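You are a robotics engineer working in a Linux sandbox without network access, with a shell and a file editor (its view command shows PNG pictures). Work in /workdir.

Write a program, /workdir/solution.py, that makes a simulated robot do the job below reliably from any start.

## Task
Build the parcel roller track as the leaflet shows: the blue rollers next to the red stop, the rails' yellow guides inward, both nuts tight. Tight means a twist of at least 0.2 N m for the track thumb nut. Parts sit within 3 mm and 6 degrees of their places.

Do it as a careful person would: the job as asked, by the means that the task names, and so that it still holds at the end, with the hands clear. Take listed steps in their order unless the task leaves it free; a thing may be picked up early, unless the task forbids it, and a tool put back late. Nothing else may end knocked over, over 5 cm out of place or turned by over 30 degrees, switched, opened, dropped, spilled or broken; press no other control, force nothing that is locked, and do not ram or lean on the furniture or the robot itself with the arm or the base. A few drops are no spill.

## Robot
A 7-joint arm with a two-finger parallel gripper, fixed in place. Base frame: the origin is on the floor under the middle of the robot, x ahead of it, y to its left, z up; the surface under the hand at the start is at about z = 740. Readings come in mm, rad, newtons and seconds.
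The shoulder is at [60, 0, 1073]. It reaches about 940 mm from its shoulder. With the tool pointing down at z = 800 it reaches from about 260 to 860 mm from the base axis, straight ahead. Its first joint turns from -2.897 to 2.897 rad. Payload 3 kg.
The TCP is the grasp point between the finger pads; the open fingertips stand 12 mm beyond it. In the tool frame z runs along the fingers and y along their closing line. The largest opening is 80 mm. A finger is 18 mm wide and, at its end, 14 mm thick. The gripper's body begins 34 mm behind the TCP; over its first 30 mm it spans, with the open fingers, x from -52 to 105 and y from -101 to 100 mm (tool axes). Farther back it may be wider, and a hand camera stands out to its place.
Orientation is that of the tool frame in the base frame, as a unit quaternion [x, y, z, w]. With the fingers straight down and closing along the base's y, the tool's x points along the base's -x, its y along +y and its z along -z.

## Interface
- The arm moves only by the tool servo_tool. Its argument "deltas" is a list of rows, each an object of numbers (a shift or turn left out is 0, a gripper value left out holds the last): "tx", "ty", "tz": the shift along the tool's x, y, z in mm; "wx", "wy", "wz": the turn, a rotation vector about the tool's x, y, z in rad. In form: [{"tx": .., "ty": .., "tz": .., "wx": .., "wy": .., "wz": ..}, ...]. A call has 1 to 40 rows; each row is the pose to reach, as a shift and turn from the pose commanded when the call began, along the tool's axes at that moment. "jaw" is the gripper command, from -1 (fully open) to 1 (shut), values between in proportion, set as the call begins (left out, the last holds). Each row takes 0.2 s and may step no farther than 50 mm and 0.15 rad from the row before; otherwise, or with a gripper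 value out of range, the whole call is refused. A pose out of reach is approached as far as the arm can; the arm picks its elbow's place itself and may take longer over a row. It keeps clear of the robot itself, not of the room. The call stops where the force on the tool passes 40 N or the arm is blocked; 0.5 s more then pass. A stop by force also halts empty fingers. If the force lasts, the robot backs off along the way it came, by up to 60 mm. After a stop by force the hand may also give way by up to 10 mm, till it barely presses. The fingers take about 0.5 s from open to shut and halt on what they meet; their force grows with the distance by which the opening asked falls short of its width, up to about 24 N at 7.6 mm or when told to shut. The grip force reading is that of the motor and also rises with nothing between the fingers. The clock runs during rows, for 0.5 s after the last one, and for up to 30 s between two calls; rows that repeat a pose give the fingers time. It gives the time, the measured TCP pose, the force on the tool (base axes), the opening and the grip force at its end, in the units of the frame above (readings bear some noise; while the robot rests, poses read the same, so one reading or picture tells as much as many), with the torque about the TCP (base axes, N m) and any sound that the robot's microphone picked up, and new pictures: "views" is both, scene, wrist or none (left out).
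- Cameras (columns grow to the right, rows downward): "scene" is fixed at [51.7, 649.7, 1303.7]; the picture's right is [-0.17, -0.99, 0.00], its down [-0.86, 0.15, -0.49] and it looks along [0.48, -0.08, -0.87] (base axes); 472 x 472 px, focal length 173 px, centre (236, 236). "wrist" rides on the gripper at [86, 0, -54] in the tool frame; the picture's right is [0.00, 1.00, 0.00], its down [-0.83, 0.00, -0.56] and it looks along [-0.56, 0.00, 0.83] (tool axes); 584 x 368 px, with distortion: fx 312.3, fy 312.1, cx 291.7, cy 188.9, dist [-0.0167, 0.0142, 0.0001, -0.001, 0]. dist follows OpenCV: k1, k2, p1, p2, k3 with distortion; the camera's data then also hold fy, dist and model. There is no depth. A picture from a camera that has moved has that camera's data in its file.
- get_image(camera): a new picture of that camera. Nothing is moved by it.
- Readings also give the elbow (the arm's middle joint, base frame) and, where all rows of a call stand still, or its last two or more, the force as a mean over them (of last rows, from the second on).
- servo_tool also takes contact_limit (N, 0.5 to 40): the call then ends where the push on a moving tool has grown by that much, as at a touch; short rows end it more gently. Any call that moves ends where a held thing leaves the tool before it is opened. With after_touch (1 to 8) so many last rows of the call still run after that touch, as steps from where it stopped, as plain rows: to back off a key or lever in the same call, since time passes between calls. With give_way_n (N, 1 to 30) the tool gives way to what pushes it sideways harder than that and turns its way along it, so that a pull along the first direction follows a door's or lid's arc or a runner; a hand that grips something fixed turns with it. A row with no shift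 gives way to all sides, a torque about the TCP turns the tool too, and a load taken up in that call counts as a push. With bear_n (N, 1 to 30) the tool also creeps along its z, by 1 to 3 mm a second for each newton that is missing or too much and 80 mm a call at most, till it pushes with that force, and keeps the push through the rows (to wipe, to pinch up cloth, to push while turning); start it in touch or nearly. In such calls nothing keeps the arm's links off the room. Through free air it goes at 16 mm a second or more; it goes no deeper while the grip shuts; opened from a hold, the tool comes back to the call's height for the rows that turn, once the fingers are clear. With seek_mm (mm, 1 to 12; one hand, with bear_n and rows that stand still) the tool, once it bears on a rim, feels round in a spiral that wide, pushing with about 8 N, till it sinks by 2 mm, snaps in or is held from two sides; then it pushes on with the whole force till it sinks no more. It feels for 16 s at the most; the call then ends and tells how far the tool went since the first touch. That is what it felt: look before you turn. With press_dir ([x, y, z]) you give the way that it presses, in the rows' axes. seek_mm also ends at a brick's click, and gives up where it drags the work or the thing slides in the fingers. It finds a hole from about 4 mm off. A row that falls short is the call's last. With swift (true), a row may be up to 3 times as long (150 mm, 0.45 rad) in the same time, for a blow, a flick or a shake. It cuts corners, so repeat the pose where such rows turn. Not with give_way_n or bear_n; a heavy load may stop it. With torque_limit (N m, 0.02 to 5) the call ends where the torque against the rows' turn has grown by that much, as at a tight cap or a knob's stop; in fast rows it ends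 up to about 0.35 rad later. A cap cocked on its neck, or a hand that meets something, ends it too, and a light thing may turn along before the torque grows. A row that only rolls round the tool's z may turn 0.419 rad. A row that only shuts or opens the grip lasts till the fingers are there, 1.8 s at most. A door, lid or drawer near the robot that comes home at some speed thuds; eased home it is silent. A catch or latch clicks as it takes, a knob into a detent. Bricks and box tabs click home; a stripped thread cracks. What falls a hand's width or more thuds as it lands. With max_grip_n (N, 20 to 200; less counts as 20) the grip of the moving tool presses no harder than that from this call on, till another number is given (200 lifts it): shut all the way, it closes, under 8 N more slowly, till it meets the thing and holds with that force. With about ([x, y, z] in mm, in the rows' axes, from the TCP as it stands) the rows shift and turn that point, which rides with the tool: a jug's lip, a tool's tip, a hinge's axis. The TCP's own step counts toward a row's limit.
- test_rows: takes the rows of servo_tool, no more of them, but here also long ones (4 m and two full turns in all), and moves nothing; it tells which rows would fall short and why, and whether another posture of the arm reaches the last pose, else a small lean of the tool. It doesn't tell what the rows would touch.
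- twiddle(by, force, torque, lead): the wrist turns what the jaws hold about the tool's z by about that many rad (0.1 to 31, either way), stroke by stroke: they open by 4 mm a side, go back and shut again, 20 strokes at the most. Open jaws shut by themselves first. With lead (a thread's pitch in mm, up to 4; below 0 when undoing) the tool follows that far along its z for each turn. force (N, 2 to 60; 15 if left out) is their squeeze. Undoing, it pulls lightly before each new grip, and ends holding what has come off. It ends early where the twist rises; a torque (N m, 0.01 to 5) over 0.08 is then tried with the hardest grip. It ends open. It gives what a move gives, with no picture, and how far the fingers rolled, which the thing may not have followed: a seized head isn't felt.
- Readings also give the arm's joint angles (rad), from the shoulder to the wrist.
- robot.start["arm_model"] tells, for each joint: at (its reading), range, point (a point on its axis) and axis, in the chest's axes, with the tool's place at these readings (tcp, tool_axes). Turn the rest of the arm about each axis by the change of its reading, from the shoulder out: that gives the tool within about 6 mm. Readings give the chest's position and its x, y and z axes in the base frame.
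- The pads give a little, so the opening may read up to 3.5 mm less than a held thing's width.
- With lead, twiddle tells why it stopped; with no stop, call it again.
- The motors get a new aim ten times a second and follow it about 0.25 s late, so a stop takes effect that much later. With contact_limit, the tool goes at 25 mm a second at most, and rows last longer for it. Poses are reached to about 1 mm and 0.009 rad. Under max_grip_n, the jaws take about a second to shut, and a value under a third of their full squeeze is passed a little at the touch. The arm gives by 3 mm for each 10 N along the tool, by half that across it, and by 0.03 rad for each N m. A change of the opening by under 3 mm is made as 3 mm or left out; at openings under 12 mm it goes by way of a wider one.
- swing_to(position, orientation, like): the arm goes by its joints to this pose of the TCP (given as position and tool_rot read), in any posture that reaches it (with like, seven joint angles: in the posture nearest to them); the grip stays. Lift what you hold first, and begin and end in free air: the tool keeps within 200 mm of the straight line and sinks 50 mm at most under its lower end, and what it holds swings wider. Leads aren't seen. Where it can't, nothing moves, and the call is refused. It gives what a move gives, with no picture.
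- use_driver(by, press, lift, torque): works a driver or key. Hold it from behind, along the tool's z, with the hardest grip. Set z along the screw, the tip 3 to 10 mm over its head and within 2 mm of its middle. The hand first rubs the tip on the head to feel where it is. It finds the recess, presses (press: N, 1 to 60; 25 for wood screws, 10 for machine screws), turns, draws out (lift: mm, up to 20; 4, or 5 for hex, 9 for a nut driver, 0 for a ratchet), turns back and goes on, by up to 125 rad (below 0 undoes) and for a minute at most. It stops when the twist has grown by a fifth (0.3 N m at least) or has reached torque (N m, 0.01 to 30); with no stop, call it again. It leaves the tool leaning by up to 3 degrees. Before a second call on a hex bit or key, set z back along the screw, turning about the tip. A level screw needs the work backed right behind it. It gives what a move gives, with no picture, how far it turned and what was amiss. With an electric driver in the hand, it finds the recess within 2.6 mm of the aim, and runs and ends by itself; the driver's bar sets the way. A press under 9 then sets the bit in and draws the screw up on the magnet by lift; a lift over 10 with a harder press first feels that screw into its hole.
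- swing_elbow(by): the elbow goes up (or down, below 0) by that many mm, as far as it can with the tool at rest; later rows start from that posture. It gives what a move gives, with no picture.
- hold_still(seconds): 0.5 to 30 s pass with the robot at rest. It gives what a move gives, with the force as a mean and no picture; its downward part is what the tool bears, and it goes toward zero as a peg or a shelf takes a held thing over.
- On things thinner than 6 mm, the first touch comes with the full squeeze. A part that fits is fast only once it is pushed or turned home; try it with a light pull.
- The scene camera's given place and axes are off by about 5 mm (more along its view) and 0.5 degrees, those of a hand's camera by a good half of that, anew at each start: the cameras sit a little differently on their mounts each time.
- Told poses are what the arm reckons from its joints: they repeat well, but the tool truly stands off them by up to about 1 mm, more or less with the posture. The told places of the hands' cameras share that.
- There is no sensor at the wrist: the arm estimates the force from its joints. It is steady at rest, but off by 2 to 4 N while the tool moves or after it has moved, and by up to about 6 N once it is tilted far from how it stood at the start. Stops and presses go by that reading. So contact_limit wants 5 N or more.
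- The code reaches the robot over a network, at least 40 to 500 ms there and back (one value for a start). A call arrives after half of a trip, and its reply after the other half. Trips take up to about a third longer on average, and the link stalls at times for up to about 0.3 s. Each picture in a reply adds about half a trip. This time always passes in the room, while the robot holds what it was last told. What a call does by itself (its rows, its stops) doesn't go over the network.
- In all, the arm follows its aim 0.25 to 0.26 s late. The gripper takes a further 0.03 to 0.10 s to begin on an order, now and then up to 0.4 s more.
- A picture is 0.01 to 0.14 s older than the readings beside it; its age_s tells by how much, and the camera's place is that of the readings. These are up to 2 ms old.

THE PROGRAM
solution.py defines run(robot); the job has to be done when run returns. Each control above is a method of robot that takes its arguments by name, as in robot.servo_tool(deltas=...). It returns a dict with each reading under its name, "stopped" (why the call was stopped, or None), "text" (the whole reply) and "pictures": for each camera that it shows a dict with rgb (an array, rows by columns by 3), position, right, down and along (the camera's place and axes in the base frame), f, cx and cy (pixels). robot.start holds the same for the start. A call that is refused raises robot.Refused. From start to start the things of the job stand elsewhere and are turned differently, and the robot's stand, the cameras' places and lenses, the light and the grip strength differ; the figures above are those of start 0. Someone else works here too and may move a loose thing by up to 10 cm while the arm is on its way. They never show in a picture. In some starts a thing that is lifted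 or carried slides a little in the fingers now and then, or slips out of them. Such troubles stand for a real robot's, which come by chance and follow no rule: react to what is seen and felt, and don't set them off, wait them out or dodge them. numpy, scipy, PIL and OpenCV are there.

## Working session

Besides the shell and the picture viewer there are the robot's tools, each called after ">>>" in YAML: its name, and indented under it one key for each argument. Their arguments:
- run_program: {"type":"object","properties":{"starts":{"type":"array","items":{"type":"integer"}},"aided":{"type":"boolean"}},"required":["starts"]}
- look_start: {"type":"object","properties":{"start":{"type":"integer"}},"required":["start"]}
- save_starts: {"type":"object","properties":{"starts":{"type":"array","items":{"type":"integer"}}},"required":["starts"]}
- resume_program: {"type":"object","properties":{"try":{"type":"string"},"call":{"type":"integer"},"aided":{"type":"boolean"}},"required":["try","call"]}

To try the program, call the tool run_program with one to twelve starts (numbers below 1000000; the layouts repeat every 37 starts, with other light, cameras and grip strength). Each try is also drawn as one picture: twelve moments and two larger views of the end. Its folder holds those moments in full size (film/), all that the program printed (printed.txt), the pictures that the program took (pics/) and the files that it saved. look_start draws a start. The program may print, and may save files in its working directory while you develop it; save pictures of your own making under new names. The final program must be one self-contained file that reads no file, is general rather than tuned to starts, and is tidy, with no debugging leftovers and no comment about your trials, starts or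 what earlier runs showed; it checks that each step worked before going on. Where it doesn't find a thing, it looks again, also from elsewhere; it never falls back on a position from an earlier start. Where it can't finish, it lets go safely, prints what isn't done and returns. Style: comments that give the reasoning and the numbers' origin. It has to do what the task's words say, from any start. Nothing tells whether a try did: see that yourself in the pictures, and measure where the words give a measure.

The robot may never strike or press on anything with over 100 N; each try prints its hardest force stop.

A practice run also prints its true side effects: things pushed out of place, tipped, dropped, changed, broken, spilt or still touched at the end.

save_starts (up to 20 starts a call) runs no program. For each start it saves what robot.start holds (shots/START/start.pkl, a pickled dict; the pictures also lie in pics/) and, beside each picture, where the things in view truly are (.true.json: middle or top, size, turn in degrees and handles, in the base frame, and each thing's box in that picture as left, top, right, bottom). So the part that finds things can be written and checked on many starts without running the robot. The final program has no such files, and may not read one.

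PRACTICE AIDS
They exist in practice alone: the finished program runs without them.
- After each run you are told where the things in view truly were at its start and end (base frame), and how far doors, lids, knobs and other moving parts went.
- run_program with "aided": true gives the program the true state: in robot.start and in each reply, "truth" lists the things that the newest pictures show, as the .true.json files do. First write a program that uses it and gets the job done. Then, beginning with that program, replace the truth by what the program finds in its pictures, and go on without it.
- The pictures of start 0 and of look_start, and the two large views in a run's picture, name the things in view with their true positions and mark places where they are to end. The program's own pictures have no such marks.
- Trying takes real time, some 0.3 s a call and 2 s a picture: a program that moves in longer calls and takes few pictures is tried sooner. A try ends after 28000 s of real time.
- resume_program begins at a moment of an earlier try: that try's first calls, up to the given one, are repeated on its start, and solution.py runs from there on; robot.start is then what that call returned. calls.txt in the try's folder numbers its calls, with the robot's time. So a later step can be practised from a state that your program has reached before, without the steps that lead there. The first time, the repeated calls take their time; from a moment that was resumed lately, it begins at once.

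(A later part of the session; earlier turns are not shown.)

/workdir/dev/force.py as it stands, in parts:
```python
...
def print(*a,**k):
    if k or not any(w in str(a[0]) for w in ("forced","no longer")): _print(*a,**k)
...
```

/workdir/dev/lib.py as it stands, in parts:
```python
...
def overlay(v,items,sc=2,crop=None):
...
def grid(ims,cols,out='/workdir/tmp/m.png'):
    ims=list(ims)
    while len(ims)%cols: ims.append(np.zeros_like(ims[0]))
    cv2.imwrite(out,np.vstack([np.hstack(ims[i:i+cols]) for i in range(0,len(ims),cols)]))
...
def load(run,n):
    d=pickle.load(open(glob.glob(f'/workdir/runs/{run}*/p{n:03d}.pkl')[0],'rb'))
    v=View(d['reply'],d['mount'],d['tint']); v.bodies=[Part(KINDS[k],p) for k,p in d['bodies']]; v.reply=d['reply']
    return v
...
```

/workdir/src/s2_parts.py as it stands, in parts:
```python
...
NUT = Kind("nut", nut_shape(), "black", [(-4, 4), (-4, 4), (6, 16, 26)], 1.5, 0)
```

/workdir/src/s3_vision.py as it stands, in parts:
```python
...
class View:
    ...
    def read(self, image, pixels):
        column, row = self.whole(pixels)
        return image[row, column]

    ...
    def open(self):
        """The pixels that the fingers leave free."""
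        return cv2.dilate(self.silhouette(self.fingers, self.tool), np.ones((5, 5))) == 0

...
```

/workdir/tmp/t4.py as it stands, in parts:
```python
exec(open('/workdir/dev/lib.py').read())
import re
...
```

>>> run_program:
  starts: [11,24,25,26,27,28,30,31,32,33,34,35]

```text
start 11: the program ran to its end; ended at 3890 s after 1504 calls; force stops 0; side effects: none; picture: runs/026_start11/film.png
truly, at the start (base frame, mm): track frame middle [370.0, 595.0, 769.0], turned -56.0 degrees; bearing block middle [358.0, 304.0, 751.0], turned -63.0 degrees; bearing block middle [506.0, 250.0, 751.0], turned -61.0 degrees; bearing block middle [472.0, 201.0, 751.0], turned -73.0 degrees; bearing block middle [373.0, 338.0, 751.0], turned -51.0 degrees; bearing block middle [375.0, 248.0, 751.0], turned -32.0 degrees; bearing block middle [392.0, 205.0, 751.0], turned -59.0 degrees; bearing block middle [542.0, 421.0, 751.0], turned -45.0 degrees; bearing block middle [311.0, 317.0, 751.0], turned -55.0 degrees; bearing block middle [488.0, 307.0, 751.0], turned -72.0 degrees; bearing block middle [437.0, 399.0, 751.0], turned -44.0 degrees; steel roller middle [116.0, 723.0, 759.0], turned 55.0 degrees; steel roller middle [148.0, 769.0, 759.0], turned 55.0 degrees; steel roller middle [212.0, 860.0, 759.0], turned 55.0 degrees; blue brake roller middle [84.0, 677.0, 759.0], turned 55.0 degrees; blue brake roller middle [180.0, 814.0, 759.0], turned 55.0 degrees
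truly, at the end (base frame, mm): track frame middle [370.0, 595.0, 769.0], turned -56.0 degrees; bearing block middle [396.0, 672.0, 771.0], turned -57.0 degrees; bearing block middle [423.0, 630.0, 771.0], turned -56.0 degrees; bearing block middle [451.0, 589.0, 771.0], turned -56.0 degrees; bearing block middle [368.0, 714.0, 771.0], turned 124.0 degrees; steel roller middle [370.0, 595.0, 777.0], turned -56.0 degrees; steel roller middle [343.0, 636.0, 777.0], turned -57.0 degrees; steel roller middle [275.0, 935.0, 753.0], turned -138.0 degrees; blue brake roller middle [83.0, 676.0, 759.0], turned 55.0 degrees; guide rail middle [430.0, 635.0, 793.0], turned -56.0 degrees; guide rail middle [311.0, 555.0, 793.0], turned 124.0 degrees; track thumb nut middle [303.0, 551.0, 802.0], turned -88.0 degrees; track thumb nut middle [437.0, 639.0, 802.0], turned -81.0 degrees; ribbed board middle [147.0, 768.0, 745.0], turned -35.0 degrees; track leaflet middle [493.0, 846.0, 873.0], turned -50.0 degrees
block at -50 in the far wall: the part slipped out of the fingers
steel roller at -100: the part slipped out of the fingers
GAVEUP steel roller at -100 no steel roller is to be found
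blue roller at 50: the arm fell short of a pose
blue roller at 50: the arm fell short of a pose
blue roller at 50: the arm fell short of a pose
blue roller at 50: the arm fell short of a pose
blue roller at 50: the arm fell short of a pose
blue roller at 50: the arm fell short of a pose
blue roller at 50: the arm fell short of a pose
blue roller at 50: the arm fell short of a pose
blue roller at 50: the arm fell short of a pose
blue roller at 50: the arm fell short of a pose
blue roller at 50: the arm fell short of a pose
blue roller at 50: the arm fell short of a pose
blue roller at 50: the arm fell short of a pose
blue roller at 50: the arm fell short of a pose
blue roller at 50: the arm fell short of a pose
blue roller at 50: the arm fell short of a pose
GAVEUP blue roller at 50 blue roller at 50: too many tries
blue roller at 100: the arm fell short of a pose
blue roller at 100: the arm fell short of a pose
blue roller at 100: the arm fell short of a pose
blue roller at 100: the arm fell short of a pose
Not done: steel roller at -100; blue roller at 50

start 24: the program ran to its end; ended at 1506 s after 483 calls; force stops 0; side effects: none; picture: runs/026_start24/film.png
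truly, at the start (base frame, mm): track frame middle [346.0, 577.0, 769.0], turned -49.0 degrees; bearing block middle [359.0, 290.0, 751.0], turned -37.0 degrees; bearing block middle [402.0, 276.0, 751.0], turned -30.0 degrees; bearing block middle [436.0, 199.0, 751.0], turned -69.0 degrees; bearing block middle [360.0, 352.0, 751.0], turned -26.0 degrees; bearing block middle [417.0, 316.0, 751.0], turned -44.0 degrees; bearing block middle [367.0, 227.0, 751.0], turned -52.0 degrees; bearing block middle [424.0, 407.0, 751.0], turned -77.0 degrees; bearing block middle [559.0, 401.0, 751.0], turned -54.0 degrees; bearing block middle [490.0, 331.0, 751.0], turned -81.0 degrees; bearing block middle [540.0, 511.0, 751.0], turned -30.0 degrees; steel roller middle [39.0, 690.0, 759.0], turned 59.0 degrees; steel roller middle [68.0, 738.0, 759.0], turned 59.0 degrees; steel roller middle [125.0, 834.0, 759.0], turned 59.0 degrees; blue brake roller middle [10.0, 642.0, 759.0], turned 59.0 degrees; blue brake roller middle [96.0, 786.0, 759.0], turned 59.0 degrees
truly, at the end (base frame, mm): track frame middle [345.0, 576.0, 769.0], turned -49.0 degrees; bearing block middle [329.0, 694.0, 771.0], turned -49.0 degrees; bearing block middle [361.0, 656.0, 771.0], turned -49.0 degrees; bearing block middle [426.0, 580.0, 771.0], turned -49.0 degrees; bearing block middle [394.0, 618.0, 771.0], turned -49.0 degrees; steel roller middle [345.0, 576.0, 777.0], turned -49.0 degrees; steel roller middle [313.0, 615.0, 777.0], turned 131.0 degrees; steel roller middle [280.0, 652.0, 777.0], turned -49.0 degrees; blue brake roller middle [378.0, 539.0, 777.0], turned -49.0 degrees; guide rail middle [291.0, 529.0, 793.0], turned 130.0 degrees; guide rail middle [400.0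, 623.0, 793.0], turned -49.0 degrees; track thumb nut middle [284.0, 524.0, 802.0], turned 157.0 degrees; track thumb nut middle [406.0, 628.0, 802.0], turned -132.0 degrees; track leaflet middle [515.0, 761.0, 873.0], turned -43.0 degrees; ribbed board middle [67.0, 738.0, 745.0], turned -31.0 degrees
steel roller at -50: the part slipped out of the fingers
red stop: the part slipped out of the fingers
The track is built and both nuts are tight.

start 25: the program ran to its end; ended at 1690 s after 528 calls; force stops 0; side effects: none; picture: runs/026_start25/film.png
truly, at the start (base frame, mm): track frame middle [343.0, 625.0, 769.0], turned -46.0 degrees; bearing block middle [328.0, 314.0, 751.0], turned -19.0 degrees; bearing block middle [308.0, 280.0, 751.0], turned -55.0 degrees; bearing block middle [368.0, 299.0, 751.0], turned -48.0 degrees; bearing block middle [428.0, 443.0, 751.0], turned -44.0 degrees; bearing block middle [338.0, 255.0, 751.0], turned -63.0 degrees; bearing block middle [579.0, 277.0, 751.0], turned -49.0 degrees; bearing block middle [537.0, 458.0, 751.0], turned -34.0 degrees; bearing block middle [538.0, 346.0, 751.0], turned -20.0 degrees; bearing block middle [423.0, 290.0, 751.0], turned -12.0 degrees; bearing block middle [380.0, 360.0, 751.0], turned -57.0 degrees; steel roller middle [54.0, 716.0, 759.0], turned 40.0 degrees; steel roller middle [97.0, 752.0, 759.0], turned 40.0 degrees; steel roller middle [184.0, 823.0, 759.0], turned 40.0 degrees; blue brake roller middle [11.0, 680.0, 759.0], turned 40.0 degrees; blue brake roller middle [140.0, 787.0, 759.0], turned 40.0 degrees
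truly, at the end (base frame, mm): track frame middle [342.0, 625.0, 769.0], turned -46.0 degrees; bearing block middle [353.0, 705.0, 771.0], turned -46.0 degrees; bearing block middle [423.0, 634.0, 771.0], turned -46.0 degrees; bearing block middle [388.0, 669.0, 771.0], turned -46.0 degrees; bearing block middle [319.0, 741.0, 771.0], turned 134.0 degrees; steel roller middle [343.0, 625.0, 777.0], turned -46.0 degrees; steel roller middle [308.0, 660.0, 777.0], turned -46.0 degrees; steel roller middle [273.0, 697.0, 777.0], turned 134.0 degrees; blue brake roller middle [377.0, 589.0, 777.0], turned -46.0 degrees; blue brake roller middle [412.0, 553.0, 777.0], turned -46.0 degrees; guide rail middle [291.0, 575.0, 793.0], turned 134.0 degrees; guide rail middle [394.0, 675.0, 793.0], turned -46.0 degrees; red end stop middle [433.0, 532.0, 777.0], turned -46.0 degrees; track thumb nut middle [285.0, 569.0, 802.0], turned -36.0 degrees; track thumb nut middle [400.0, 681.0, 802.0], turned -24.0 degrees; ribbed board middle [97.0, 751.0, 745.0], turned -50.0 degrees
The track is built and both nuts are tight.

start 26: the program ran to its end; ended at 2217 s after 580 calls; force stops 0; side effects: none; picture: runs/026_start26/film.png
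truly, at the start (base frame, mm): track frame middle [355.0, 565.0, 769.0], turned -48.0 degrees; bearing block middle [322.0, 313.0, 751.0], turned -24.0 degrees; bearing block middle [358.0, 267.0, 751.0], turned -31.0 degrees; bearing block middle [375.0, 336.0, 751.0], turned -52.0 degrees; bearing block middle [404.0, 278.0, 751.0], turned -22.0 degrees; bearing block middle [537.0, 248.0, 751.0], turned -76.0 degrees; bearing block middle [425.0, 358.0, 751.0], turned -36.0 degrees; bearing block middle [472.0, 337.0, 751.0], turned -57.0 degrees; bearing block middle [579.0, 366.0, 751.0], turned -23.0 degrees; bearing block middle [446.0, 410.0, 751.0], turned -35.0 degrees; steel roller middle [73.0, 750.0, 759.0], turned 17.0 degrees; steel roller middle [127.0, 766.0, 759.0], turned 17.0 degrees; steel roller middle [234.0, 799.0, 759.0], turned 17.0 degrees; blue brake roller middle [20.0, 733.0, 759.0], turned 17.0 degrees; blue brake roller middle [180.0, 782.0, 759.0], turned 17.0 degrees; guide rail middle [206.0, 441.0, 751.0], turned -42.0 degrees
truly, at the end (base frame, mm): track frame middle [355.0, 565.0, 769.0], turned -48.0 degrees; bearing block middle [370.0, 645.0, 771.0], turned -48.0 degrees; bearing block middle [337.0, 683.0, 771.0], turned -48.0 degrees; bearing block middle [403.0, 607.0, 771.0], turned -48.0 degrees; bearing block middle [437.0, 570.0, 771.0], turned -49.0 degrees; steel roller middle [355.0, 565.0, 777.0], turned -48.0 degrees; steel roller middle [322.0, 602.0, 777.0], turned -48.0 degrees; steel roller middle [289.0, 639.0, 777.0], turned -49.0 degrees; blue brake roller middle [389.0, 528.0, 777.0], turned -49.0 degrees; guide rail middle [301.0, 517.0, 793.0], turned 132.0 degrees; guide rail middle [409.0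, 614.0, 793.0], turned -48.0 degrees; red end stop middle [441.0, 469.0, 777.0], turned 132.0 degrees; track thumb nut middle [415.0, 618.0, 802.0], turned -26.0 degrees; track thumb nut middle [295.0, 512.0, 802.0], turned -134.0 degrees; track leaflet middle [562.0, 743.0, 873.0], turned -43.0 degrees; ribbed board middle [125.0, 766.0, 745.0], turned -73.0 degrees
block at -50 in the near wall: the part slipped out of the fingers
block at 50 in the near wall: the part slipped out of the fingers
block at 100 in the near wall: the fingers did not get hold of the part
far rail: the part slipped out of the fingers
The track is built and both nuts are tight.

start 27: the program ran to its end; ended at 1504 s after 478 calls; force stops 0; side effects: none; picture: runs/026_start27/film.png
truly, at the start (base frame, mm): track frame middle [377.0, 599.0, 769.0], turned -47.0 degrees; bearing block middle [332.0, 319.0, 751.0], turned -51.0 degrees; bearing block middle [363.0, 263.0, 751.0], turned -22.0 degrees; bearing block middle [471.0, 212.0, 751.0], turned -64.0 degrees; bearing block middle [489.0, 386.0, 751.0], turned -30.0 degrees; bearing block middle [372.0, 379.0, 751.0], turned -76.0 degrees; bearing block middle [397.0, 305.0, 751.0], turned -64.0 degrees; bearing block middle [430.0, 409.0, 751.0], turned -30.0 degrees; bearing block middle [533.0, 388.0, 751.0], turned -57.0 degrees; bearing block middle [421.0, 231.0, 751.0], turned -68.0 degrees; bearing block middle [419.0, 347.0, 751.0], turned -58.0 degrees; steel roller middle [57.0, 686.0, 759.0], turned 58.0 degrees; steel roller middle [87.0, 733.0, 759.0], turned 58.0 degrees; steel roller middle [146.0, 828.0, 759.0], turned 58.0 degrees; blue brake roller middle [27.0, 639.0, 759.0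], turned 58.0 degrees; blue brake roller middle [116.0, 781.0, 759.0], turned 58.0 degrees
truly, at the end (base frame, mm): track frame middle [377.0, 599.0, 769.0], turned -47.0 degrees; bearing block middle [458.0, 606.0, 771.0], turned -47.0 degrees; bearing block middle [355.0, 715.0, 771.0], turned -47.0 degrees; bearing block middle [389.0, 680.0, 771.0], turned -47.0 degrees; bearing block middle [424.0, 642.0, 771.0], turned -47.0 degrees; steel roller middle [376.0, 598.0, 777.0], turned -47.0 degrees; steel roller middle [344.0, 636.0, 777.0], turned -47.0 degrees; steel roller middle [309.0, 671.0, 777.0], turned -47.0 degrees; blue brake roller middle [411.0, 563.0, 777.0], turned -47.0 degrees; blue brake roller middle [446.0, 526.0, 777.0], turned -47.0 degrees; guide rail middle [324.0, 549.0, 793.0], turned 133.0 degrees; guide rail middle [429.0, 649.0, 793.0], turned -47.0 degrees; red end stop middle [466.0, 505.0, 777.0], turned 133.0 degrees; track thumb nut middle [435.0, 654.0, 802.0], turned 20.0 degrees; track thumb nut middle [319.0, 544.0, 802.0], turned -141.0 degrees; track leaflet middle [583.0, 731.0, 873.0], turned -39.0 degrees
The track is built and both nuts are tight.

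start 28: the program ran to its end; ended at 1283 s after 357 calls; force stops 0; side effects: none; picture: runs/026_start28/film.png
truly, at the start (base frame, mm): track frame middle [367.0, 619.0, 769.0], turned -53.0 degrees; bearing block middle [401.0, 224.0, 751.0], turned -38.0 degrees; bearing block middle [375.0, 311.0, 751.0], turned -69.0 degrees; bearing block middle [448.0, 246.0, 751.0], turned -53.0 degrees; bearing block middle [513.0, 417.0, 751.0], turned -59.0 degrees; bearing block middle [504.0, 482.0, 751.0], turned -30.0 degrees; bearing block middle [463.0, 407.0, 751.0], turned -29.0 degrees; steel roller middle [67.0, 720.0, 759.0], turned 46.0 degrees; steel roller middle [106.0, 760.0, 759.0], turned 46.0 degrees; steel roller middle [183.0, 841.0, 759.0], turned 46.0 degrees; blue brake roller middle [28.0, 680.0, 759.0], turned 46.0 degrees; blue brake roller middle [144.0, 801.0, 759.0], turned 46.0 degrees; guide rail middle [136.0, 495.0, 751.0], turned -47.0 degrees; guide rail middle [237.0, 518.0, 751.0], turned -54.0 degrees; red end stop middle [557.0, 371.0, 771.0], turned 67.0 degrees; track thumb nut middle [549.0, 465.0, 756.0], turned -64.0 degrees
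truly, at the end (base frame, mm): track frame middle [367.0, 619.0, 769.0], turned -53.0 degrees; bearing block middle [448.0, 618.0, 771.0], turned -53.0 degrees; bearing block middle [418.0, 658.0, 771.0], turned -54.0 degrees; bearing block middle [357.0, 738.0, 771.0], turned 127.0 degrees; bearing block middle [388.0, 698.0, 771.0], turned -53.0 degrees; steel roller middle [367.0, 619.0, 777.0], turned -53.0 degrees; steel roller middle [336.0, 659.0, 777.0], turned -53.0 degrees; steel roller middle [307.0, 698.0, 777.0], turned -52.0 degrees; blue brake roller middle [397.0, 580.0, 777.0], turned -53.0 degrees; blue brake roller middle [428.0, 539.0, 777.0], turned -53.0 degrees; guide rail middle [424.0, 662.0, 793.0], turned -53.0 degrees; guide rail middle [310.0, 575.0, 793.0], turned 127.0 degrees; red end stop middle [446.0, 516.0, 777.0], turned 127.0 degrees; track thumb nut middle [431.0, 668.0, 802.0], turned -70.0 degrees; track thumb nut middle [303.0, 571.0, 802.0], turned -110.0 degrees; ribbed board middle [105.0, 760.0, 745.0], turned -44.0 degrees
The track is built and both nuts are tight.

start 30: the program ran to its end; ended at 1786 s after 503 calls; force stops 0; side effects: none; picture: runs/026_start30/film.png
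truly, at the start (base frame, mm): track frame middle [362.0, 591.0, 769.0], turned -44.0 degrees; bearing block middle [325.0, 279.0, 751.0], turned -17.0 degrees; bearing block middle [292.0, 304.0, 751.0], turned -72.0 degrees; bearing block middle [401.0, 251.0, 751.0], turned -37.0 degrees; bearing block middle [410.0, 350.0, 751.0], turned -39.0 degrees; bearing block middle [339.0, 325.0, 751.0], turned -43.0 degrees; bearing block middle [459.0, 238.0, 751.0], turned -31.0 degrees; bearing block middle [484.0, 379.0, 751.0], turned -70.0 degrees; bearing block middle [384.0, 303.0, 751.0], turned -56.0 degrees; bearing block middle [533.0, 416.0, 751.0], turned -13.0 degrees; bearing block middle [366.0, 422.0, 751.0], turned -47.0 degrees; steel roller middle [39.0, 724.0, 759.0], turned 36.0 degrees; steel roller middle [85.0, 757.0, 759.0], turned 36.0 degrees; steel roller middle [175.0, 823.0, 759.0], turned 36.0 degrees; blue brake roller middle [-6.0, 691.0, 759.0], turned 36.0 degrees; blue brake roller middle [130.0, 790.0, 759.0], turned 36.0 degrees
truly, at the end (base frame, mm): track frame middle [362.0, 591.0, 769.0], turned -44.0 degrees; bearing block middle [372.0, 672.0, 771.0], turned -45.0 degrees; bearing block middle [479.0, 566.0, 771.0], turned -44.0 degrees; bearing block middle [407.0, 637.0, 771.0], turned -45.0 degrees; bearing block middle [336.0, 707.0, 771.0], turned -44.0 degrees; bearing block middle [443.0, 602.0, 771.0], turned -45.0 degrees; steel roller middle [328.0, 627.0, 777.0], turned -44.0 degrees; steel roller middle [363.0, 593.0, 777.0], turned -45.0 degrees; steel roller middle [292.0, 661.0, 777.0], turned -44.0 degrees; blue brake roller middle [399.0, 557.0, 777.0], turned -44.0 degrees; blue brake roller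 middle [435.0, 521.0, 777.0], turned -44.0 degrees; guide rail middle [413.0, 643.0, 793.0], turned -44.0 degrees; guide rail middle [313.0, 539.0, 793.0], turned 135.0 degrees; red end stop middle [455.0, 501.0, 777.0], turned 136.0 degrees; track thumb nut middle [423.0, 427.0, 752.0], turned 51.0 degrees; track thumb nut middle [418.0, 648.0, 802.0], turned 123.0 degrees
GAVEUP near nut near nut: too many tries
Not done: near nut

start 31: the program ran to its end; ended at 1849 s after 500 calls; force stops 0; side effects: track roller on the floor; picture: runs/026_start31/film.png
truly, at the start (base frame, mm): track frame middle [386.0, 591.0, 769.0], turned -46.0 degrees; bearing block middle [339.0, 337.0, 751.0], turned -45.0 degrees; bearing block middle [397.0, 260.0, 751.0], turned -64.0 degrees; bearing block middle [553.0, 284.0, 751.0], turned -39.0 degrees; bearing block middle [337.0, 290.0, 751.0], turned -25.0 degrees; bearing block middle [477.0, 375.0, 751.0], turned -37.0 degrees; bearing block middle [429.0, 237.0, 751.0], turned -36.0 degrees; bearing block middle [519.0, 382.0, 751.0], turned -51.0 degrees; bearing block middle [428.0, 348.0, 751.0], turned -51.0 degrees; bearing block middle [423.0, 294.0, 751.0], turned -41.0 degrees; bearing block middle [472.0, 424.0, 751.0], turned -25.0 degrees; steel roller middle [48.0, 722.0, 759.0], turned 21.0 degrees; steel roller middle [101.0, 742.0, 759.0], turned 21.0 degrees; steel roller middle [206.0, 781.0, 759.0], turned 21.0 degrees; blue brake roller middle [-4.0, 703.0, 759.0], turned 21.0 degrees; blue brake roller middle [153.0, 762.0, 759.0], turned 21.0 degrees
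truly, at the end (base frame, mm): track frame middle [386.0, 590.0, 769.0], turned -46.0 degrees; bearing block middle [432.0, 635.0, 771.0], turned -46.0 degrees; bearing block middle [397.0, 671.0, 771.0], turned -46.0 degrees; bearing block middle [363.0, 706.0, 771.0], turned -46.0 degrees; bearing block middle [466.0, 599.0, 771.0], turned -46.0 degrees; steel roller middle [387.0, 590.0, 777.0], turned -46.0 degrees; steel roller middle [351.0, 627.0, 777.0], turned -46.0 degrees; steel roller middle [316.0, 662.0, 777.0], turned -46.0 degrees; blue brake roller middle [420.0, 554.0, 777.0], turned -45.0 degrees; guide rail middle [334.0, 539.0, 793.0], turned 134.0 degrees; guide rail middle [438.0, 640.0, 793.0], turned -46.0 degrees; red end stop middle [476.0, 497.0, 777.0], turned 134.0 degrees; track thumb nut middle [444.0, 646.0, 802.0], turned -132.0 degrees; track thumb nut middle [328.0, 535.0, 802.0], turned -80.0 degrees; track leaflet middle [579.0, 714.0, 873.0], turned -46.0 degrees; ribbed board middle [102.0, 742.0, 745.0], turned -69.0 degrees
truly, parts that move: order carton right bottom flap turns from 90 (shut) to 0 (open) degrees: -0 at the start, -0 to -0 on the way, -0 at the end; order carton back wall turns from 90 (shut) to 0 (open) degrees: 178 at the start, 178 to 178 on the way, 178 at the end; order carton back bottom flap turns from 90 (shut) to 0 (open) degrees: 0 at the start, 0 to 0 on the way, 0 at the end
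blue roller at 50: the part slipped out of the fingers
GAVEUP blue roller at 100 no blue roller is to be found
Not done: blue roller at 100

start 32: the program ran to its end; ended at 2670 s after 977 calls; force stops 0; side effects: none; picture: runs/026_start32/film.png
truly, at the start (base frame, mm): track frame middle [333.0, 593.0, 769.0], turned -48.0 degrees; bearing block middle [310.0, 281.0, 751.0], turned -9.0 degrees; bearing block middle [381.0, 293.0, 751.0], turned -82.0 degrees; bearing block middle [492.0, 204.0, 751.0], turned -45.0 degrees; bearing block middle [314.0, 341.0, 751.0], turned -65.0 degrees; bearing block middle [433.0, 299.0, 751.0], turned -43.0 degrees; bearing block middle [575.0, 297.0, 751.0], turned -35.0 degrees; bearing block middle [424.0, 406.0, 751.0], turned -23.0 degrees; bearing block middle [455.0, 322.0, 751.0], turned -16.0 degrees; bearing block middle [525.0, 331.0, 751.0], turned -21.0 degrees; bearing block middle [492.0, 473.0, 751.0], turned -64.0 degrees; steel roller middle [92.0, 720.0, 759.0], turned 42.0 degrees; steel roller middle [133.0, 758.0, 759.0], turned 42.0 degrees; steel roller middle [216.0, 834.0, 759.0], turned 42.0 degrees; blue brake roller middle [50.0, 683.0, 759.0], turned 42.0 degrees; blue brake roller middle [175.0, 796.0, 759.0], turned 42.0 degrees
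truly, at the end (base frame, mm): track frame middle [333.0, 593.0, 769.0], turned -48.0 degrees; bearing block middle [219.0, 624.0, 771.0], turned -48.0 degrees; bearing block middle [286.0, 549.0, 771.0], turned -48.0 degrees; bearing block middle [320.0, 512.0, 771.0], turned -48.0 degrees; bearing block middle [314.0, 710.0, 771.0], turned 133.0 degrees; bearing block middle [353.0, 475.0, 771.0], turned -48.0 degrees; bearing block middle [414.0, 599.0, 771.0], turned -48.0 degrees; bearing block middle [347.0, 673.0, 771.0], turned -48.0 degrees; steel roller middle [333.0, 592.0, 777.0], turned -48.0 degrees; steel roller middle [301.0, 631.0, 777.0], turned -48.0 degrees; steel roller middle [266.0, 667.0, 777.0], turned -48.0 degrees; blue brake roller middle [367.0, 555.0, 777.0], turned -48.0 degrees; blue brake roller middle [401.0, 518.0, 777.0], turned -48.0 degrees; guide rail middle [208.0, 463.0, 770.0], turned -116.0 degrees; guide rail middle [387.0, 641.0, 793.0], turned -48.0 degrees; red end stop middle [420.0, 497.0, 777.0], turned 132.0 degrees
near rail: the arm fell short of a pose
near rail: the arm fell short of a pose
near rail: the arm fell short of a pose
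near rail: the arm fell short of a pose
near rail: the arm fell short of a pose
near rail: the arm fell short of a pose
near rail: the arm fell short of a pose
near rail: the arm fell short of a pose
near rail: the arm fell short of a pose
near rail: the arm fell short of a pose
near rail: the fingers find no way to take the part
near rail: the arm fell short of a pose
near rail: the arm fell short of a pose
GAVEUP near rail near rail: too many tries
Stopping: near rail: too many tries
Not done: near rail; far nut; near nut

start 33: the program ran to its end; ended at 1952 s after 531 calls; force stops 0; side effects: none; picture: runs/026_start33/film.png
truly, at the start (base frame, mm): track frame middle [327.0, 598.0, 769.0], turned -44.0 degrees; bearing block middle [331.0, 329.0, 751.0], turned -50.0 degrees; bearing block middle [389.0, 410.0, 751.0], turned -52.0 degrees; bearing block middle [499.0, 197.0, 751.0], turned -22.0 degrees; bearing block middle [371.0, 311.0, 751.0], turned -50.0 degrees; bearing block middle [307.0, 300.0, 751.0], turned -14.0 degrees; bearing block middle [512.0, 234.0, 751.0], turned -10.0 degrees; bearing block middle [452.0, 386.0, 751.0], turned -33.0 degrees; bearing block middle [375.0, 374.0, 751.0], turned -25.0 degrees; bearing block middle [437.0, 230.0, 751.0], turned -31.0 degrees; bearing block middle [466.0, 440.0, 751.0], turned -49.0 degrees; steel roller middle [50.0, 690.0, 759.0], turned 40.0 degrees; steel roller middle [93.0, 725.0, 759.0], turned 40.0 degrees; steel roller middle [179.0, 797.0, 759.0], turned 40.0 degrees; blue brake roller middle [7.0, 654.0, 759.0], turned 40.0 degrees; blue brake roller middle [136.0, 761.0, 759.0], turned 40.0 degrees
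truly, at the end (base frame, mm): track frame middle [327.0, 598.0, 769.0], turned -44.0 degrees; steel roller middle [326.0, 598.0, 777.0], turned -44.0 degrees; steel roller middle [291.0, 633.0, 777.0], turned -44.0 degrees; steel roller middle [255.0, 667.0, 777.0], turned -44.0 degrees; blue brake roller middle [363.0, 564.0, 777.0], turned -44.0 degrees; blue brake roller middle [400.0, 530.0, 777.0], turned -44.0 degrees; guide rail middle [278.0, 546.0, 793.0], turned 136.0 degrees; guide rail middle [377.0, 651.0, 793.0], turned -44.0 degrees; red end stop middle [420.0, 508.0, 777.0], turned -44.0 degrees; track thumb nut middle [435.0, 464.0, 752.0], turned -121.0 degrees; track thumb nut middle [382.0, 655.0, 802.0], turned -59.0 degrees; track leaflet middle [599.0, 683.0, 873.0], turned -48.0 degrees; battery cover middle [654.0, 265.0, 746.0], turned -45.0 degrees; hand scanner middle [564.0, 140.0, 751.0], turned -43.0 degrees
far rail: the part slipped out of the fingers
GAVEUP near nut near nut: too many tries
Not done: near nut

start 34: the program ran to its end; ended at 1542 s after 484 calls; force stops 0; side effects: none; picture: runs/026_start34/film.png
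truly, at the start (base frame, mm): track frame middle [380.0, 616.0, 769.0], turned -44.0 degrees; bearing block middle [322.0, 408.0, 751.0], turned -15.0 degrees; bearing block middle [383.0, 286.0, 751.0], turned -60.0 degrees; bearing block middle [483.0, 202.0, 751.0], turned -22.0 degrees; bearing block middle [400.0, 410.0, 751.0], turned -69.0 degrees; bearing block middle [385.0, 342.0, 751.0], turned -55.0 degrees; bearing block middle [427.0, 232.0, 751.0], turned -56.0 degrees; bearing block middle [311.0, 372.0, 751.0], turned -31.0 degrees; bearing block middle [431.0, 351.0, 751.0], turned -14.0 degrees; bearing block middle [509.0, 397.0, 751.0], turned -77.0 degrees; bearing block middle [440.0, 420.0, 751.0], turned -40.0 degrees; steel roller middle [63.0, 640.0, 759.0], turned 59.0 degrees; steel roller middle [91.0, 688.0, 759.0], turned 59.0 degrees; steel roller middle [149.0, 784.0, 759.0], turned 59.0 degrees; blue brake roller middle [34.0, 592.0, 759.0], turned 59.0 degrees; blue brake roller middle [120.0, 736.0, 759.0], turned 59.0 degrees
truly, at the end (base frame, mm): track frame middle [378.0, 614.0, 769.0], turned -44.0 degrees; bearing block middle [422.0, 660.0, 771.0], turned -44.0 degrees; bearing block middle [386.0, 695.0, 771.0], turned -44.0 degrees; bearing block middle [458.0, 625.0, 771.0], turned -44.0 degrees; bearing block middle [350.0, 729.0, 771.0], turned -44.0 degrees; steel roller middle [378.0, 613.0, 777.0], turned -44.0 degrees; steel roller middle [341.0, 648.0, 777.0], turned -44.0 degrees; steel roller middle [306.0, 682.0, 777.0], turned -44.0 degrees; blue brake roller middle [415.0, 580.0, 777.0], turned -43.0 degrees; blue brake roller middle [451.0, 544.0, 777.0], turned -44.0 degrees; guide rail middle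 [327.0, 562.0, 793.0], turned 136.0 degrees; guide rail middle [427.0, 666.0, 793.0], turned -44.0 degrees; red end stop middle [471.0, 524.0, 777.0], turned 136.0 degrees; track thumb nut middle [433.0, 671.0, 802.0], turned -13.0 degrees; track thumb nut middle [322.0, 556.0, 802.0], turned 76.0 degrees; track leaflet middle [588.0, 738.0, 873.0], turned -47.0 degrees
The track is built and both nuts are tight.

start 35: the program ran to its end; ended at 3909 s after 2070 calls; force stops 0; side effects: none; picture: runs/026_start35/film.png
truly, at the start (base frame, mm): track frame middle [697.0, 182.0, 769.0], turned -92.0 degrees; bearing block middle [467.0, -34.0, 751.0], turned -102.0 degrees; bearing block middle [472.0, 26.0, 751.0], turned -75.0 degrees; bearing block middle [452.0, -152.0, 751.0], turned -69.0 degrees; bearing block middle [610.0, -113.0, 751.0], turned -99.0 degrees; bearing block middle [625.0, -220.0, 751.0], turned -64.0 degrees; bearing block middle [519.0, -48.0, 751.0], turned -123.0 degrees; bearing block middle [558.0, -130.0, 751.0], turned -125.0 degrees; bearing block middle [522.0, 23.0, 751.0], turned -113.0 degrees; steel roller middle [505.0, 454.0, 759.0], turned 11.0 degrees; steel roller middle [560.0, 466.0, 759.0], turned 11.0 degrees; steel roller middle [670.0, 488.0, 759.0], turned 11.0 degrees; blue brake roller middle [450.0, 443.0, 759.0], turned 11.0 degrees; blue brake roller middle [615.0, 477.0, 759.0], turned 11.0 degrees; guide rail middle [419.0, 135.0, 751.0], turned -90.0 degrees; guide rail middle [524.0, 193.0, 751.0], turned -90.0 degrees
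truly, at the end (base frame, mm): track frame middle [696.0, 182.0, 769.0], turned -92.0 degrees; bearing block middle [764.0, 280.0, 771.0], turned -92.0 degrees; bearing block middle [762.0, 230.0, 771.0], turned -92.0 degrees; bearing block middle [760.0, 180.0, 771.0], turned -92.0 degrees; bearing block middle [758.0, 129.0, 771.0], turned -92.0 degrees; steel roller middle [697.0, 183.0, 777.0], turned -92.0 degrees; steel roller middle [699.0, 233.0, 777.0], turned -92.0 degrees; steel roller middle [671.0, 488.0, 759.0], turned 12.0 degrees; blue brake roller middle [694.0, 132.0, 777.0], turned -92.0 degrees; blue brake roller middle [616.0, 477.0, 759.0], turned 12.0 degrees; guide rail middle [624.0, 185.0, 793.0], turned 88.0 degrees; guide rail middle [769.0, 180.0, 793.0], turned -92.0 degrees; red end stop middle [692.0, 53.0, 777.0], turned 88.0 degrees; track thumb nut middle [616.0, 185.0, 802.0], turned -63.0 degrees; track thumb nut middle [776.0, 179.0, 802.0], turned -149.0 degrees; track leaflet middle [920.0, 254.0, 873.0], turned -95.0 degrees
the arm fell short of a pose
steel roller at 0: the arm fell short of a pose
steel roller at 0: the arm fell short of a pose
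steel roller at -50: the arm fell short of a pose
steel roller at -50: the arm fell short of a pose
steel roller at -50: the arm fell short of a pose
steel roller at -50: the arm fell short of a pose
steel roller at -50: the arm fell short of a pose
steel roller at -100: the fingers find no way to take the part
steel roller at -100: the fingers find no way to take the part
steel roller at -100: the fingers find no way to take the part
steel roller at -100: the fingers find no way to take the part
steel roller at -100: the fingers find no way to take the part
steel roller at -100: the fingers find no way to take the part
steel roller at -100: the fingers find no way to take the part
steel roller at -100: the fingers find no way to take the part
steel roller at -100: the fingers find no way to take the part
steel roller at -100: the fingers find no way to take the part
steel roller at -100: the fingers find no way to take the part
steel roller at -100: the fingers find no way to take the part
steel roller at -100: the fingers find no way to take the part
steel roller at -100: the fingers find no way to take the part
steel roller at -100: the fingers find no way to take the part
steel roller at -100: the fingers find no way to take the part
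GAVEUP steel roller at -100 steel roller at -100: too many tries
blue roller at 100: the arm fell short of a pose
blue roller at 100: the arm fell short of a pose
blue roller at 100: the arm fell short of a pose
blue roller at 100: the fingers find no way to take the part
blue roller at 100: the fingers find no way to take the part
blue roller at 100: the fingers find no way to take the part
blue roller at 100: the fingers find no way to take the part
blue roller at 100: the fingers find no way to take the part
blue roller at 100: the fingers find no way to take the part
blue roller at 100: the fingers find no way to take the part
blue roller at 100: the fingers find no way to take the part
blue roller at 100: the fingers find no way to take the part
blue roller at 100: the fingers find no way to take the part
blue roller at 100: the fingers find no way to take the part
blue roller at 100: the fingers find no way to take the part
blue roller at 100: the fingers find no way to take the part
GAVEUP blue roller at 100 blue roller at 100: too many tries
Not done: steel roller at -100; blue roller at 100
```

```bash
cd /workdir; python dev/ev.py 026_start3[0-3] 'nut|blue|near rail' 22 2>&1 | cut -c1-700;  python dev/ev.py 026_start11 'roller' 12 2>&1 | cut -c1-400; python dev/ev.py 026_start35 'roller' 12 2>&1 | cut -c1-400
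```

```text
== 026_start30
blue roller 50: P1w26L0/0 DROP(51,0,76) p84:blue(54,6,39)^0,.9,.4@.82 P3w26L10/16 
near rail: P4w4L5/5 DROP(0,-57,90) p111:rail(1,-57,60)^0,0,1@.74 
far nut: P1w27L0/0 DROP(0,78,90) p115:nut(-2,67,69)^-.1,.6,.8@.71 P5w27L18/20 FA 
near nut: **GAVEUP** P1w27L0/0 DROP(125,-79,89) p127:nut(158,-75,12)^.1,1,.3@.65 P17w27L44/30 p131:nut(158,-75,12)^0,1,.3@.67 T:were P21w27L43/30 p135:nut(158,-75,12)^0,1,.2@.64 T:were P29w27L48/30 p139:nut(158,-75,12)^-.1,.9,.3@.67 T:were P32w27L43/30 p143:nut(158,-75,11)^0,1,.3@.68 T:were P37w27L43/30 p147:nut(158,-75,12)^0,1,.3@.67 T:were P42w27L44/30 p151:nut(158,-75,12)^-.1,.9,.3@.64 T:were ..+27
== 026_start31
blue roller 50: P1w26L0/0 DROP(-271,-238,50) h1 h2 h8 P1w26L0/0 
blue roller 100: **GAVEUP** h1 h2 h8 
near rail: P5w4L10/10 DROP(-8,-179,84) p194:rail(-7,-176,41)^-.2,.1,1@.97 P2w4L3/10 
far nut: P1w27L0/0 DROP(120,83,90) p202:nut(214,37,12)^0,1,.2@.72 P1w27L0/0 FA 
near nut: P18w27L17/50>233,-133,1 DROP(215,21,51) p214:nut(256,10,12)^-.1,1,.3@.78 P16w27L30/35>245,-48,1 p219:nut(246,-46,16)^0,0,1@.85 P1w27L0/0 FA 
== 026_start32
blue roller 50: P1w26L0/0 DROP(-217,-148,54) p82:blue(-225,-149,19)^0,1,0@.69 P1w26L0/0 
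near rail: **GAVEUP** P5w4L5/5 DROP(-9,-183,81) h1 h2 h8 h1 h2 h8 p210:rail(14,-180,65)^.1,-.5,.9@.70 P6w4L29/5 x P6w4L30/0 x P6w4L29/5 x P6w4L30/0 x P7w4L29/5 x P7w4L29/5 x ..+698
== 026_start33
near rail: P5w4L10/10 DROP(7,-143,83) p108:rail(14,-144,43)^-.2,0,1@.95 P2w4L1/10 DROP(1,-65,95) p112:rail(2,-50,57)^0,.6,.8@.80 p117:rail(-46,-168,17)^0,0,1@.93 P2w4L5/5 
far nut: P1w27L0/0 FA 
near nut: **GAVEUP** P1w27L0/0 DROP(175,4,75) p133:nut(170,-23,12)^-.1,1,.2@.63 P18w18L25/25>230,-73,9 p137:nut(170,-23,12)^0,1,.2@.68 T:were P17w18L25/25>292,-109,9 p141:nut(169,-24,12)^0,1,.2@.66 T:were P23w18L25/25>292,-109,9 p145:nut(170,-23,12)^0,1,.2@.67 T:were P24w18L25/25>292,-109,9 p149:nut(170,-23,12)^0,1,.2@.65 T:were P27w18L23/23>230,-73,8 p153:nut(170,-23,12)^0,1,.2@.65 T:were P29w18L25/25>292,-109,9 p157:nut(170,-24,12)^0,1,.2@.64 T:were ..+28
== 026_start11
steel roller -100: **GAVEUP** DROP(-299,14,52) h1 h8 h1 h2 h8 
blue roller 50: **GAVEUP** P1w26L0/0 T:pose P3w26L0/0 T:pose P3w26L0/0 T:pose P4w26L11/5 T:pose P5w26L0/0 x P5w26L0/0 ..+979
blue roller 100: P5w26L0/5 x P5w26L0/5 x P5w26L0/0 x P5w26L0/0 x P5w26L0/10 x P5w26L0/10 x ..+422
== 026_start35
steel roller 0: P1w26L0/0 T:pose P1w26L0/0 T:pose P1w26L0/0 T:pose P2w26L0/0 T:pose P2w26L0/0 
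steel roller -50: P3w26L0/0 T:pose P3w26L0/0 T:pose P3w26L0/0 T:pose P3w26L5/5 T:pose P4w26L0/0 T:pose P5w26L0/0 x ..+17
steel roller -100: **GAVEUP** P5w26L0/0 x P5w26L0/5 x P5w26L5/5 x P5w26L5/5 x P5w26L5/0 x P5w26L5/7 ..+1365
blue roller 100: **GAVEUP** P2w26L0/0 T:pose P3w26L0/0 T:pose P3w26L0/0 T:pose P5w26L0/0 x P5w26L0/5 x P5w26L0/0 ..+1113
```

```bash
cd /workdir && grep -n -E "SHORT" runs/026_start35/log.txt | head -8 | cut -c1-200; grep -n -m1 -B12 -A8 "SHORT" runs/026_start35/log.txt | cut -c1-220; echo; grep -n -m2 -B6 -A3 "SHORT" runs/026_start11/log.txt | cut -c1-220; echo;  grep -n -m2 -B6 -A3 "SHORT" runs/026_start32/log.txt | cut -c1-220; for r in runs/026*; do echo $r $(grep -c SHORT $r/log.txt); done
```

```text
2:   SHORT [-199.51 342.76 1030.00] [-67.11 -23.34 -0.70] 9.55 [2.78 -0.56 -0.73 2.63 -0.49 0.86 0.37]
64:   SHORT [766.20 279.66 800.02] [-0.40 1.06 -4.98] 0.55 [2.86 -1.66 -1.59 1.10 -1.64 1.51 -0.71]
76:   SHORT [766.32 280.63 800.04] [0.62 1.03 -5.06] 0.34 [2.85 -1.68 -1.57 1.11 -1.67 1.52 -0.71]
86:   SHORT [763.27 280.38 807.61] [7.27 10.08 -21.29] 0.82 [2.86 -1.60 -1.61 1.07 -1.51 1.59 0.84]
96:   SHORT [762.57 280.40 806.61] [6.67 7.90 -20.59] 0.51 [2.86 -1.62 -1.59 1.09 -1.54 1.59 0.85]
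200:   SHORT [506.75 457.84 781.10] [-1.15 4.34 -29.80] 0.60 [2.85 -1.72 -1.59 1.77 -1.72 1.58 -0.28]
204:   SHORT [562.45 466.46 810.10] [52.55 13.66 -1.90] 0.70 [2.86 -1.72 -1.58 1.76 -1.72 1.59 -0.28]
208:   SHORT [673.68 489.02 810.10] [162.88 36.22 -1.80] 1.01 [2.86 -1.72 -1.58 1.76 -1.72 1.59 -0.28]
1-[p1][p2]   stop:  (out of reach, approached as far as the arm can: row 11 (row 11: the arm would meet the robot's body; short by 24.0 mm an)
2:   SHORT [-199.51 342.76 1030.00] [-67.11 -23.34 -0.70] 9.55 [2.78 -0.56 -0.73 2.63 -0.49 0.86 0.37]
3-[p3][p4]frame? [699.92 181.44 743.00] 0.55 ((0.55 1.00 0.01 1.00))
4-[p5][p6][p7][p8]calibrated [84.11 -3.03 -53.22] (0.89 0.76) [698.86 182.39 742.68] -92.11
5-[p9]leaflet (([-79.37 514.16 2.42] 0.79) ([-82.77 126.64 2.42] 0.70))
6-[p10]  new block [406.44 -56.81 8.65] up [0.00 0.00 1.00] 0.99 ((0.99 1.00 0.00 1.00))
7-  new block [177.12 -53.71 8.65] up [0.00 0.00 1.00] 0.88 ((0.88 1.00 0.00 0.89))
8-  new stop [321.28 -37.84 29.32] up [0.00 0.00 1.00] 0.82 ((0.82 1.00 0.00 1.00))
9-  new nut [237.19 -9.76 13.32] up [0.00 0.00 1.00] 0.95 ((0.95 1.00 0.09 1.00))
10-  new nut [198.82 95.84 13.32] up [0.00 0.00 1.00] 0.92 ((0.92 1.00 0.01 1.00))

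226-[p115][p116][p117]  hunt steel roller 11 [-253.72 -92.35 0.00] 197
227-[p118][p119][p120]  hunt steel roller 12 [-253.72 92.35 0.00] 202
228-[p121][p122][p123]  hunt steel roller 13 [92.35 253.72 0.00] 210
229-[p124][p125][p126]  hunt steel roller 14 [413.46 150.49 0.00] 214
230-[p127][p128][p129]  hunt steel roller 15 [381.05 -220.00 0.00] 222
231-   stop:  (out of reach, approached as far as the arm can: row 8 (row 8: the arm would meet the robot's body; short by 22.0 mm and )
232:   SHORT [-31.24 351.24 898.92] [-342.34 168.84 0.02] 99.37 [2.83 0.77 -1.92 2.92 0.93 0.82 -1.77]
233-[p130]   stop:  (out of reach, approached as far as the arm can: row 3 (row 3: the arm would meet the robot's body; short by 22.0 mm and )
234:   SHORT [7.52 316.45 898.92] [-303.08 133.35 -0.18] 5.51 [2.83 0.77 -1.92 2.92 0.93 0.83 -1.76]
235-[p131]   stop:  (out of reach, approached as far as the arm can: row 3 (row 3: the arm would meet the robot's body; short by 21.0 mm and )
236-   SHORT [35.94 366.86 898.92] [-274.66 183.86 -0.18] 105.71 [2.83 0.77 -1.92 2.92 0.93 0.83 -1.76]
237-[p132]  hunt steel roller 16 [-0.00 -440.00 0.00] 224

1-[p1]   stop:  (out of reach, approached as far as the arm can: row 8 (row 8: the arm would meet the robot's body; short by 13.0 mm and )
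2:   SHORT [-250.16 298.13 1030.00] [-115.26 -62.37 0.80] 17.74 [2.85 -0.60 -0.78 2.64 -0.56 0.88 0.41]
3-[p2]   stop:  (out of reach, approached as far as the arm can: row 3 (row 3: the arm would meet the robot's body; short by 25.0 mm and )
4:   SHORT [-365.05 66.45 1030.00] [-230.25 -294.05 0.80] 52.74 [2.85 -0.60 -0.78 2.64 -0.56 0.88 0.41]
5-[p3][p4]frame? [331.83 592.92 743.00] 0.64 ((0.64 1.00 0.00 1.00))
6-[p5][p6][p7][p8]calibrated [88.46 -1.89 -55.35] (0.85 0.73) [333.91 592.34 739.88] -47.83
7-[p9]leaflet (([18.42 171.70 5.22] 0.79) ([-114.86 528.03 5.22] 0.74))
runs/026_start11 52
runs/026_start24 0
runs/026_start25 0
runs/026_start26 0
runs/026_start27 2
runs/026_start28 0
runs/026_start30 0
runs/026_start31 0
runs/026_start32 47
runs/026_start33 0
runs/026_start34 0
runs/026_start35 104
```

```bash
cd /workdir && python - <<'E'
import pickle
s=pickle.load(open('shots/1/start.pkl','rb'))
import numpy as np
np.set_printoptions(precision=3,suppress=True)
for k,v in s['arm_model'].items(): print(k,np.array(v).tolist())
print(s['joint angles'])
E
grep -n -A14 "^steel roller at -100" runs/026_start11/log.txt | cut -c1-220
```

```text
at [0.43651, -0.29653, 0.00838, 2.3452, 0.00314, 1.09397, 0.44296]
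range [[-2.86234, 2.86234], [-1.72788, 1.72788], [-2.86234, 2.86234], [0.10472, 3.03687], [-2.86234, 2.86234], [-0.57596, 3.12414], [-3.64774, 2.07694]]
point [[60.0, 0.0, 0.0], [60.0, 0.0, 0.0], [-23.7, -39.0, 302.2], [47.5, -5.1, 326.3], [389.7, 157.6, 223.0], [389.7, 157.6, 223.0], [469.1, 195.3, 115.9]]
axis [[0.0, 0.0, 1.0], [-0.4227, 0.9063, 0.0], [-0.2649, -0.1236, 0.9563], [-0.4299, 0.9029, -0.0024], [0.8022, 0.3808, -0.4598], [-0.4286, 0.9035, 0.0004], [-0.001, -0.0001, -1.0]]
slides [False, False, False, False, False, False, False]
tcp [469.0, 195.3, 15.9]
tool_axes [[-1.0, 0.0001, 0.001], [0.0, 1.0, -0.0001], [-0.001, -0.0001, -1.0]]
[0.436, -0.297, 0.009, 2.346, 0.003, 1.094, 0.443]
211:steel roller at -100 699.10 143
212-  plan cost 21.32 [-308.73 15.37 18.89] -> [291.13 -140.05 12.59] width 5.80 leans (21 11) yaws (66 -67) room 1.51 4.55 145
213-   test_rows every row is in reach
214-[p90]  hover [-0.11 -0.97 0.00] 1.11 ()
215-  shut None 4.70 [0.04 0.49 -0.62]
216-   stop: stopped in row 4: the held thing left the tool; the commanded pose is  ()
217-  DROP steel roller [-298.95 13.94 52.06]
218-[p91][p92][p93]  hunt steel roller 0 [-298.95 13.94 19.79] 146
219-[p94][p95][p96]  hunt steel roller 1 [-298.95 13.94 19.79] 152
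220-[p97][p98][p99]  hunt steel roller 4 [-335.33 -131.58 19.79] 170
221-[p100][p101][p102]  hunt steel roller 5 [-191.11 -90.33 19.79] 175
222-[p103][p104][p105]  hunt steel roller 6 [-154.73 55.19 19.79] 181
223-[p106][p107][p108]  hunt steel roller 8 [253.72 92.35 0.00] 187
224-[p109][p110][p111]  hunt steel roller 9 [233.83 -135.00 0.00] 189
225-[p112][p113][p114]  hunt steel roller 10 [-0.00 -270.00 0.00] 194
```

```bash
cd /workdir && grep -n -A12 "^near rail" runs/026_start32/log.txt | cut -c1-200 | head -16; grep -n -A8 "^blue roller at 50" runs/026_start31/log.txt | cut -c1-200; cat > tmp/a.py <<'E'
exec(open('/workdir/dev/lib.py').read())
ims=[]
for run,n in (('026_start32',104),('026_start32',106),('026_start32',107),('026_start32',209),('026_start31',79),('026_start31',81),('026_start30',128),('026_start33',134),('026_start11',92)):
    v=load(run,n); im=overlay(v,[(b.shape,b.pose) for b in v.bodies if b.kind is NUT],1); cv2.putText(im,f'{run} {n}',(3,16),0,0.6,(0,0,255),2); ims.append(im)
grid(ims,3)
E
python tmp/a.py
```

```text
243:near rail 716.00 141
244-  plan cost 4.88 [-20.19 -247.48 17.78] -> [-0.00 -80.00 42.00] width 4 leans (5 5) yaws (60 -116) room 9.84 4.34 142
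245-   test_rows every row is in reach
246-[p99]  hover [-0.13 0.07 0.00] 1.95 ()
247-  shut None 3.60 [-0.41 0.31 0.74]
248-  FORCED rail
249-  DROP rail [-8.53 -182.95 81.33]
250-[p100][p101][p102]  hunt rail 0 [-8.53 -182.95 19.78] 142
251-[p103][p104][p105]  hunt rail 1 [-8.53 -182.95 19.78] 150
252-[p106][p107][p108]  hunt rail 2 [-88.64 -56.13 19.78] 171
253-[p109][p110][p111]  hunt rail 3 [-158.41 -188.92 19.78] 179
254-[p112][p113][p114]  hunt rail 4 [-78.31 -315.74 19.78] 191
255-[p115][p116][p117]  hunt rail 5 [71.57 -309.77 19.78] 204
170:blue roller at 50 399.10 51
171-  plan cost 1.02 [-352.14 -203.77 18.37] -> [50.00 0.00 37.00] width 26 leans (0 0) yaws (15 -13) room 7.00 6.00 54
172-[p58]  hover [1.34 0.69 0.00] 1.98 ()
173-  shut None 25.10 [0.16 0.42 0.30]
174-   stop: stopped in row 8: the held thing left the tool; the commanded pose is  ()
175-  DROP blue roller [-271.40 -237.53 49.97]
176-[p59][p60][p61]  hunt blue roller 0 [-271.40 -237.53 19.27] 54
177-[p62][p63][p64]  hunt blue roller 1 [-271.40 -237.53 19.27] 54
178-[p65][p66][p67]  hunt blue roller 2 [-384.72 -139.25 19.27] 55
```

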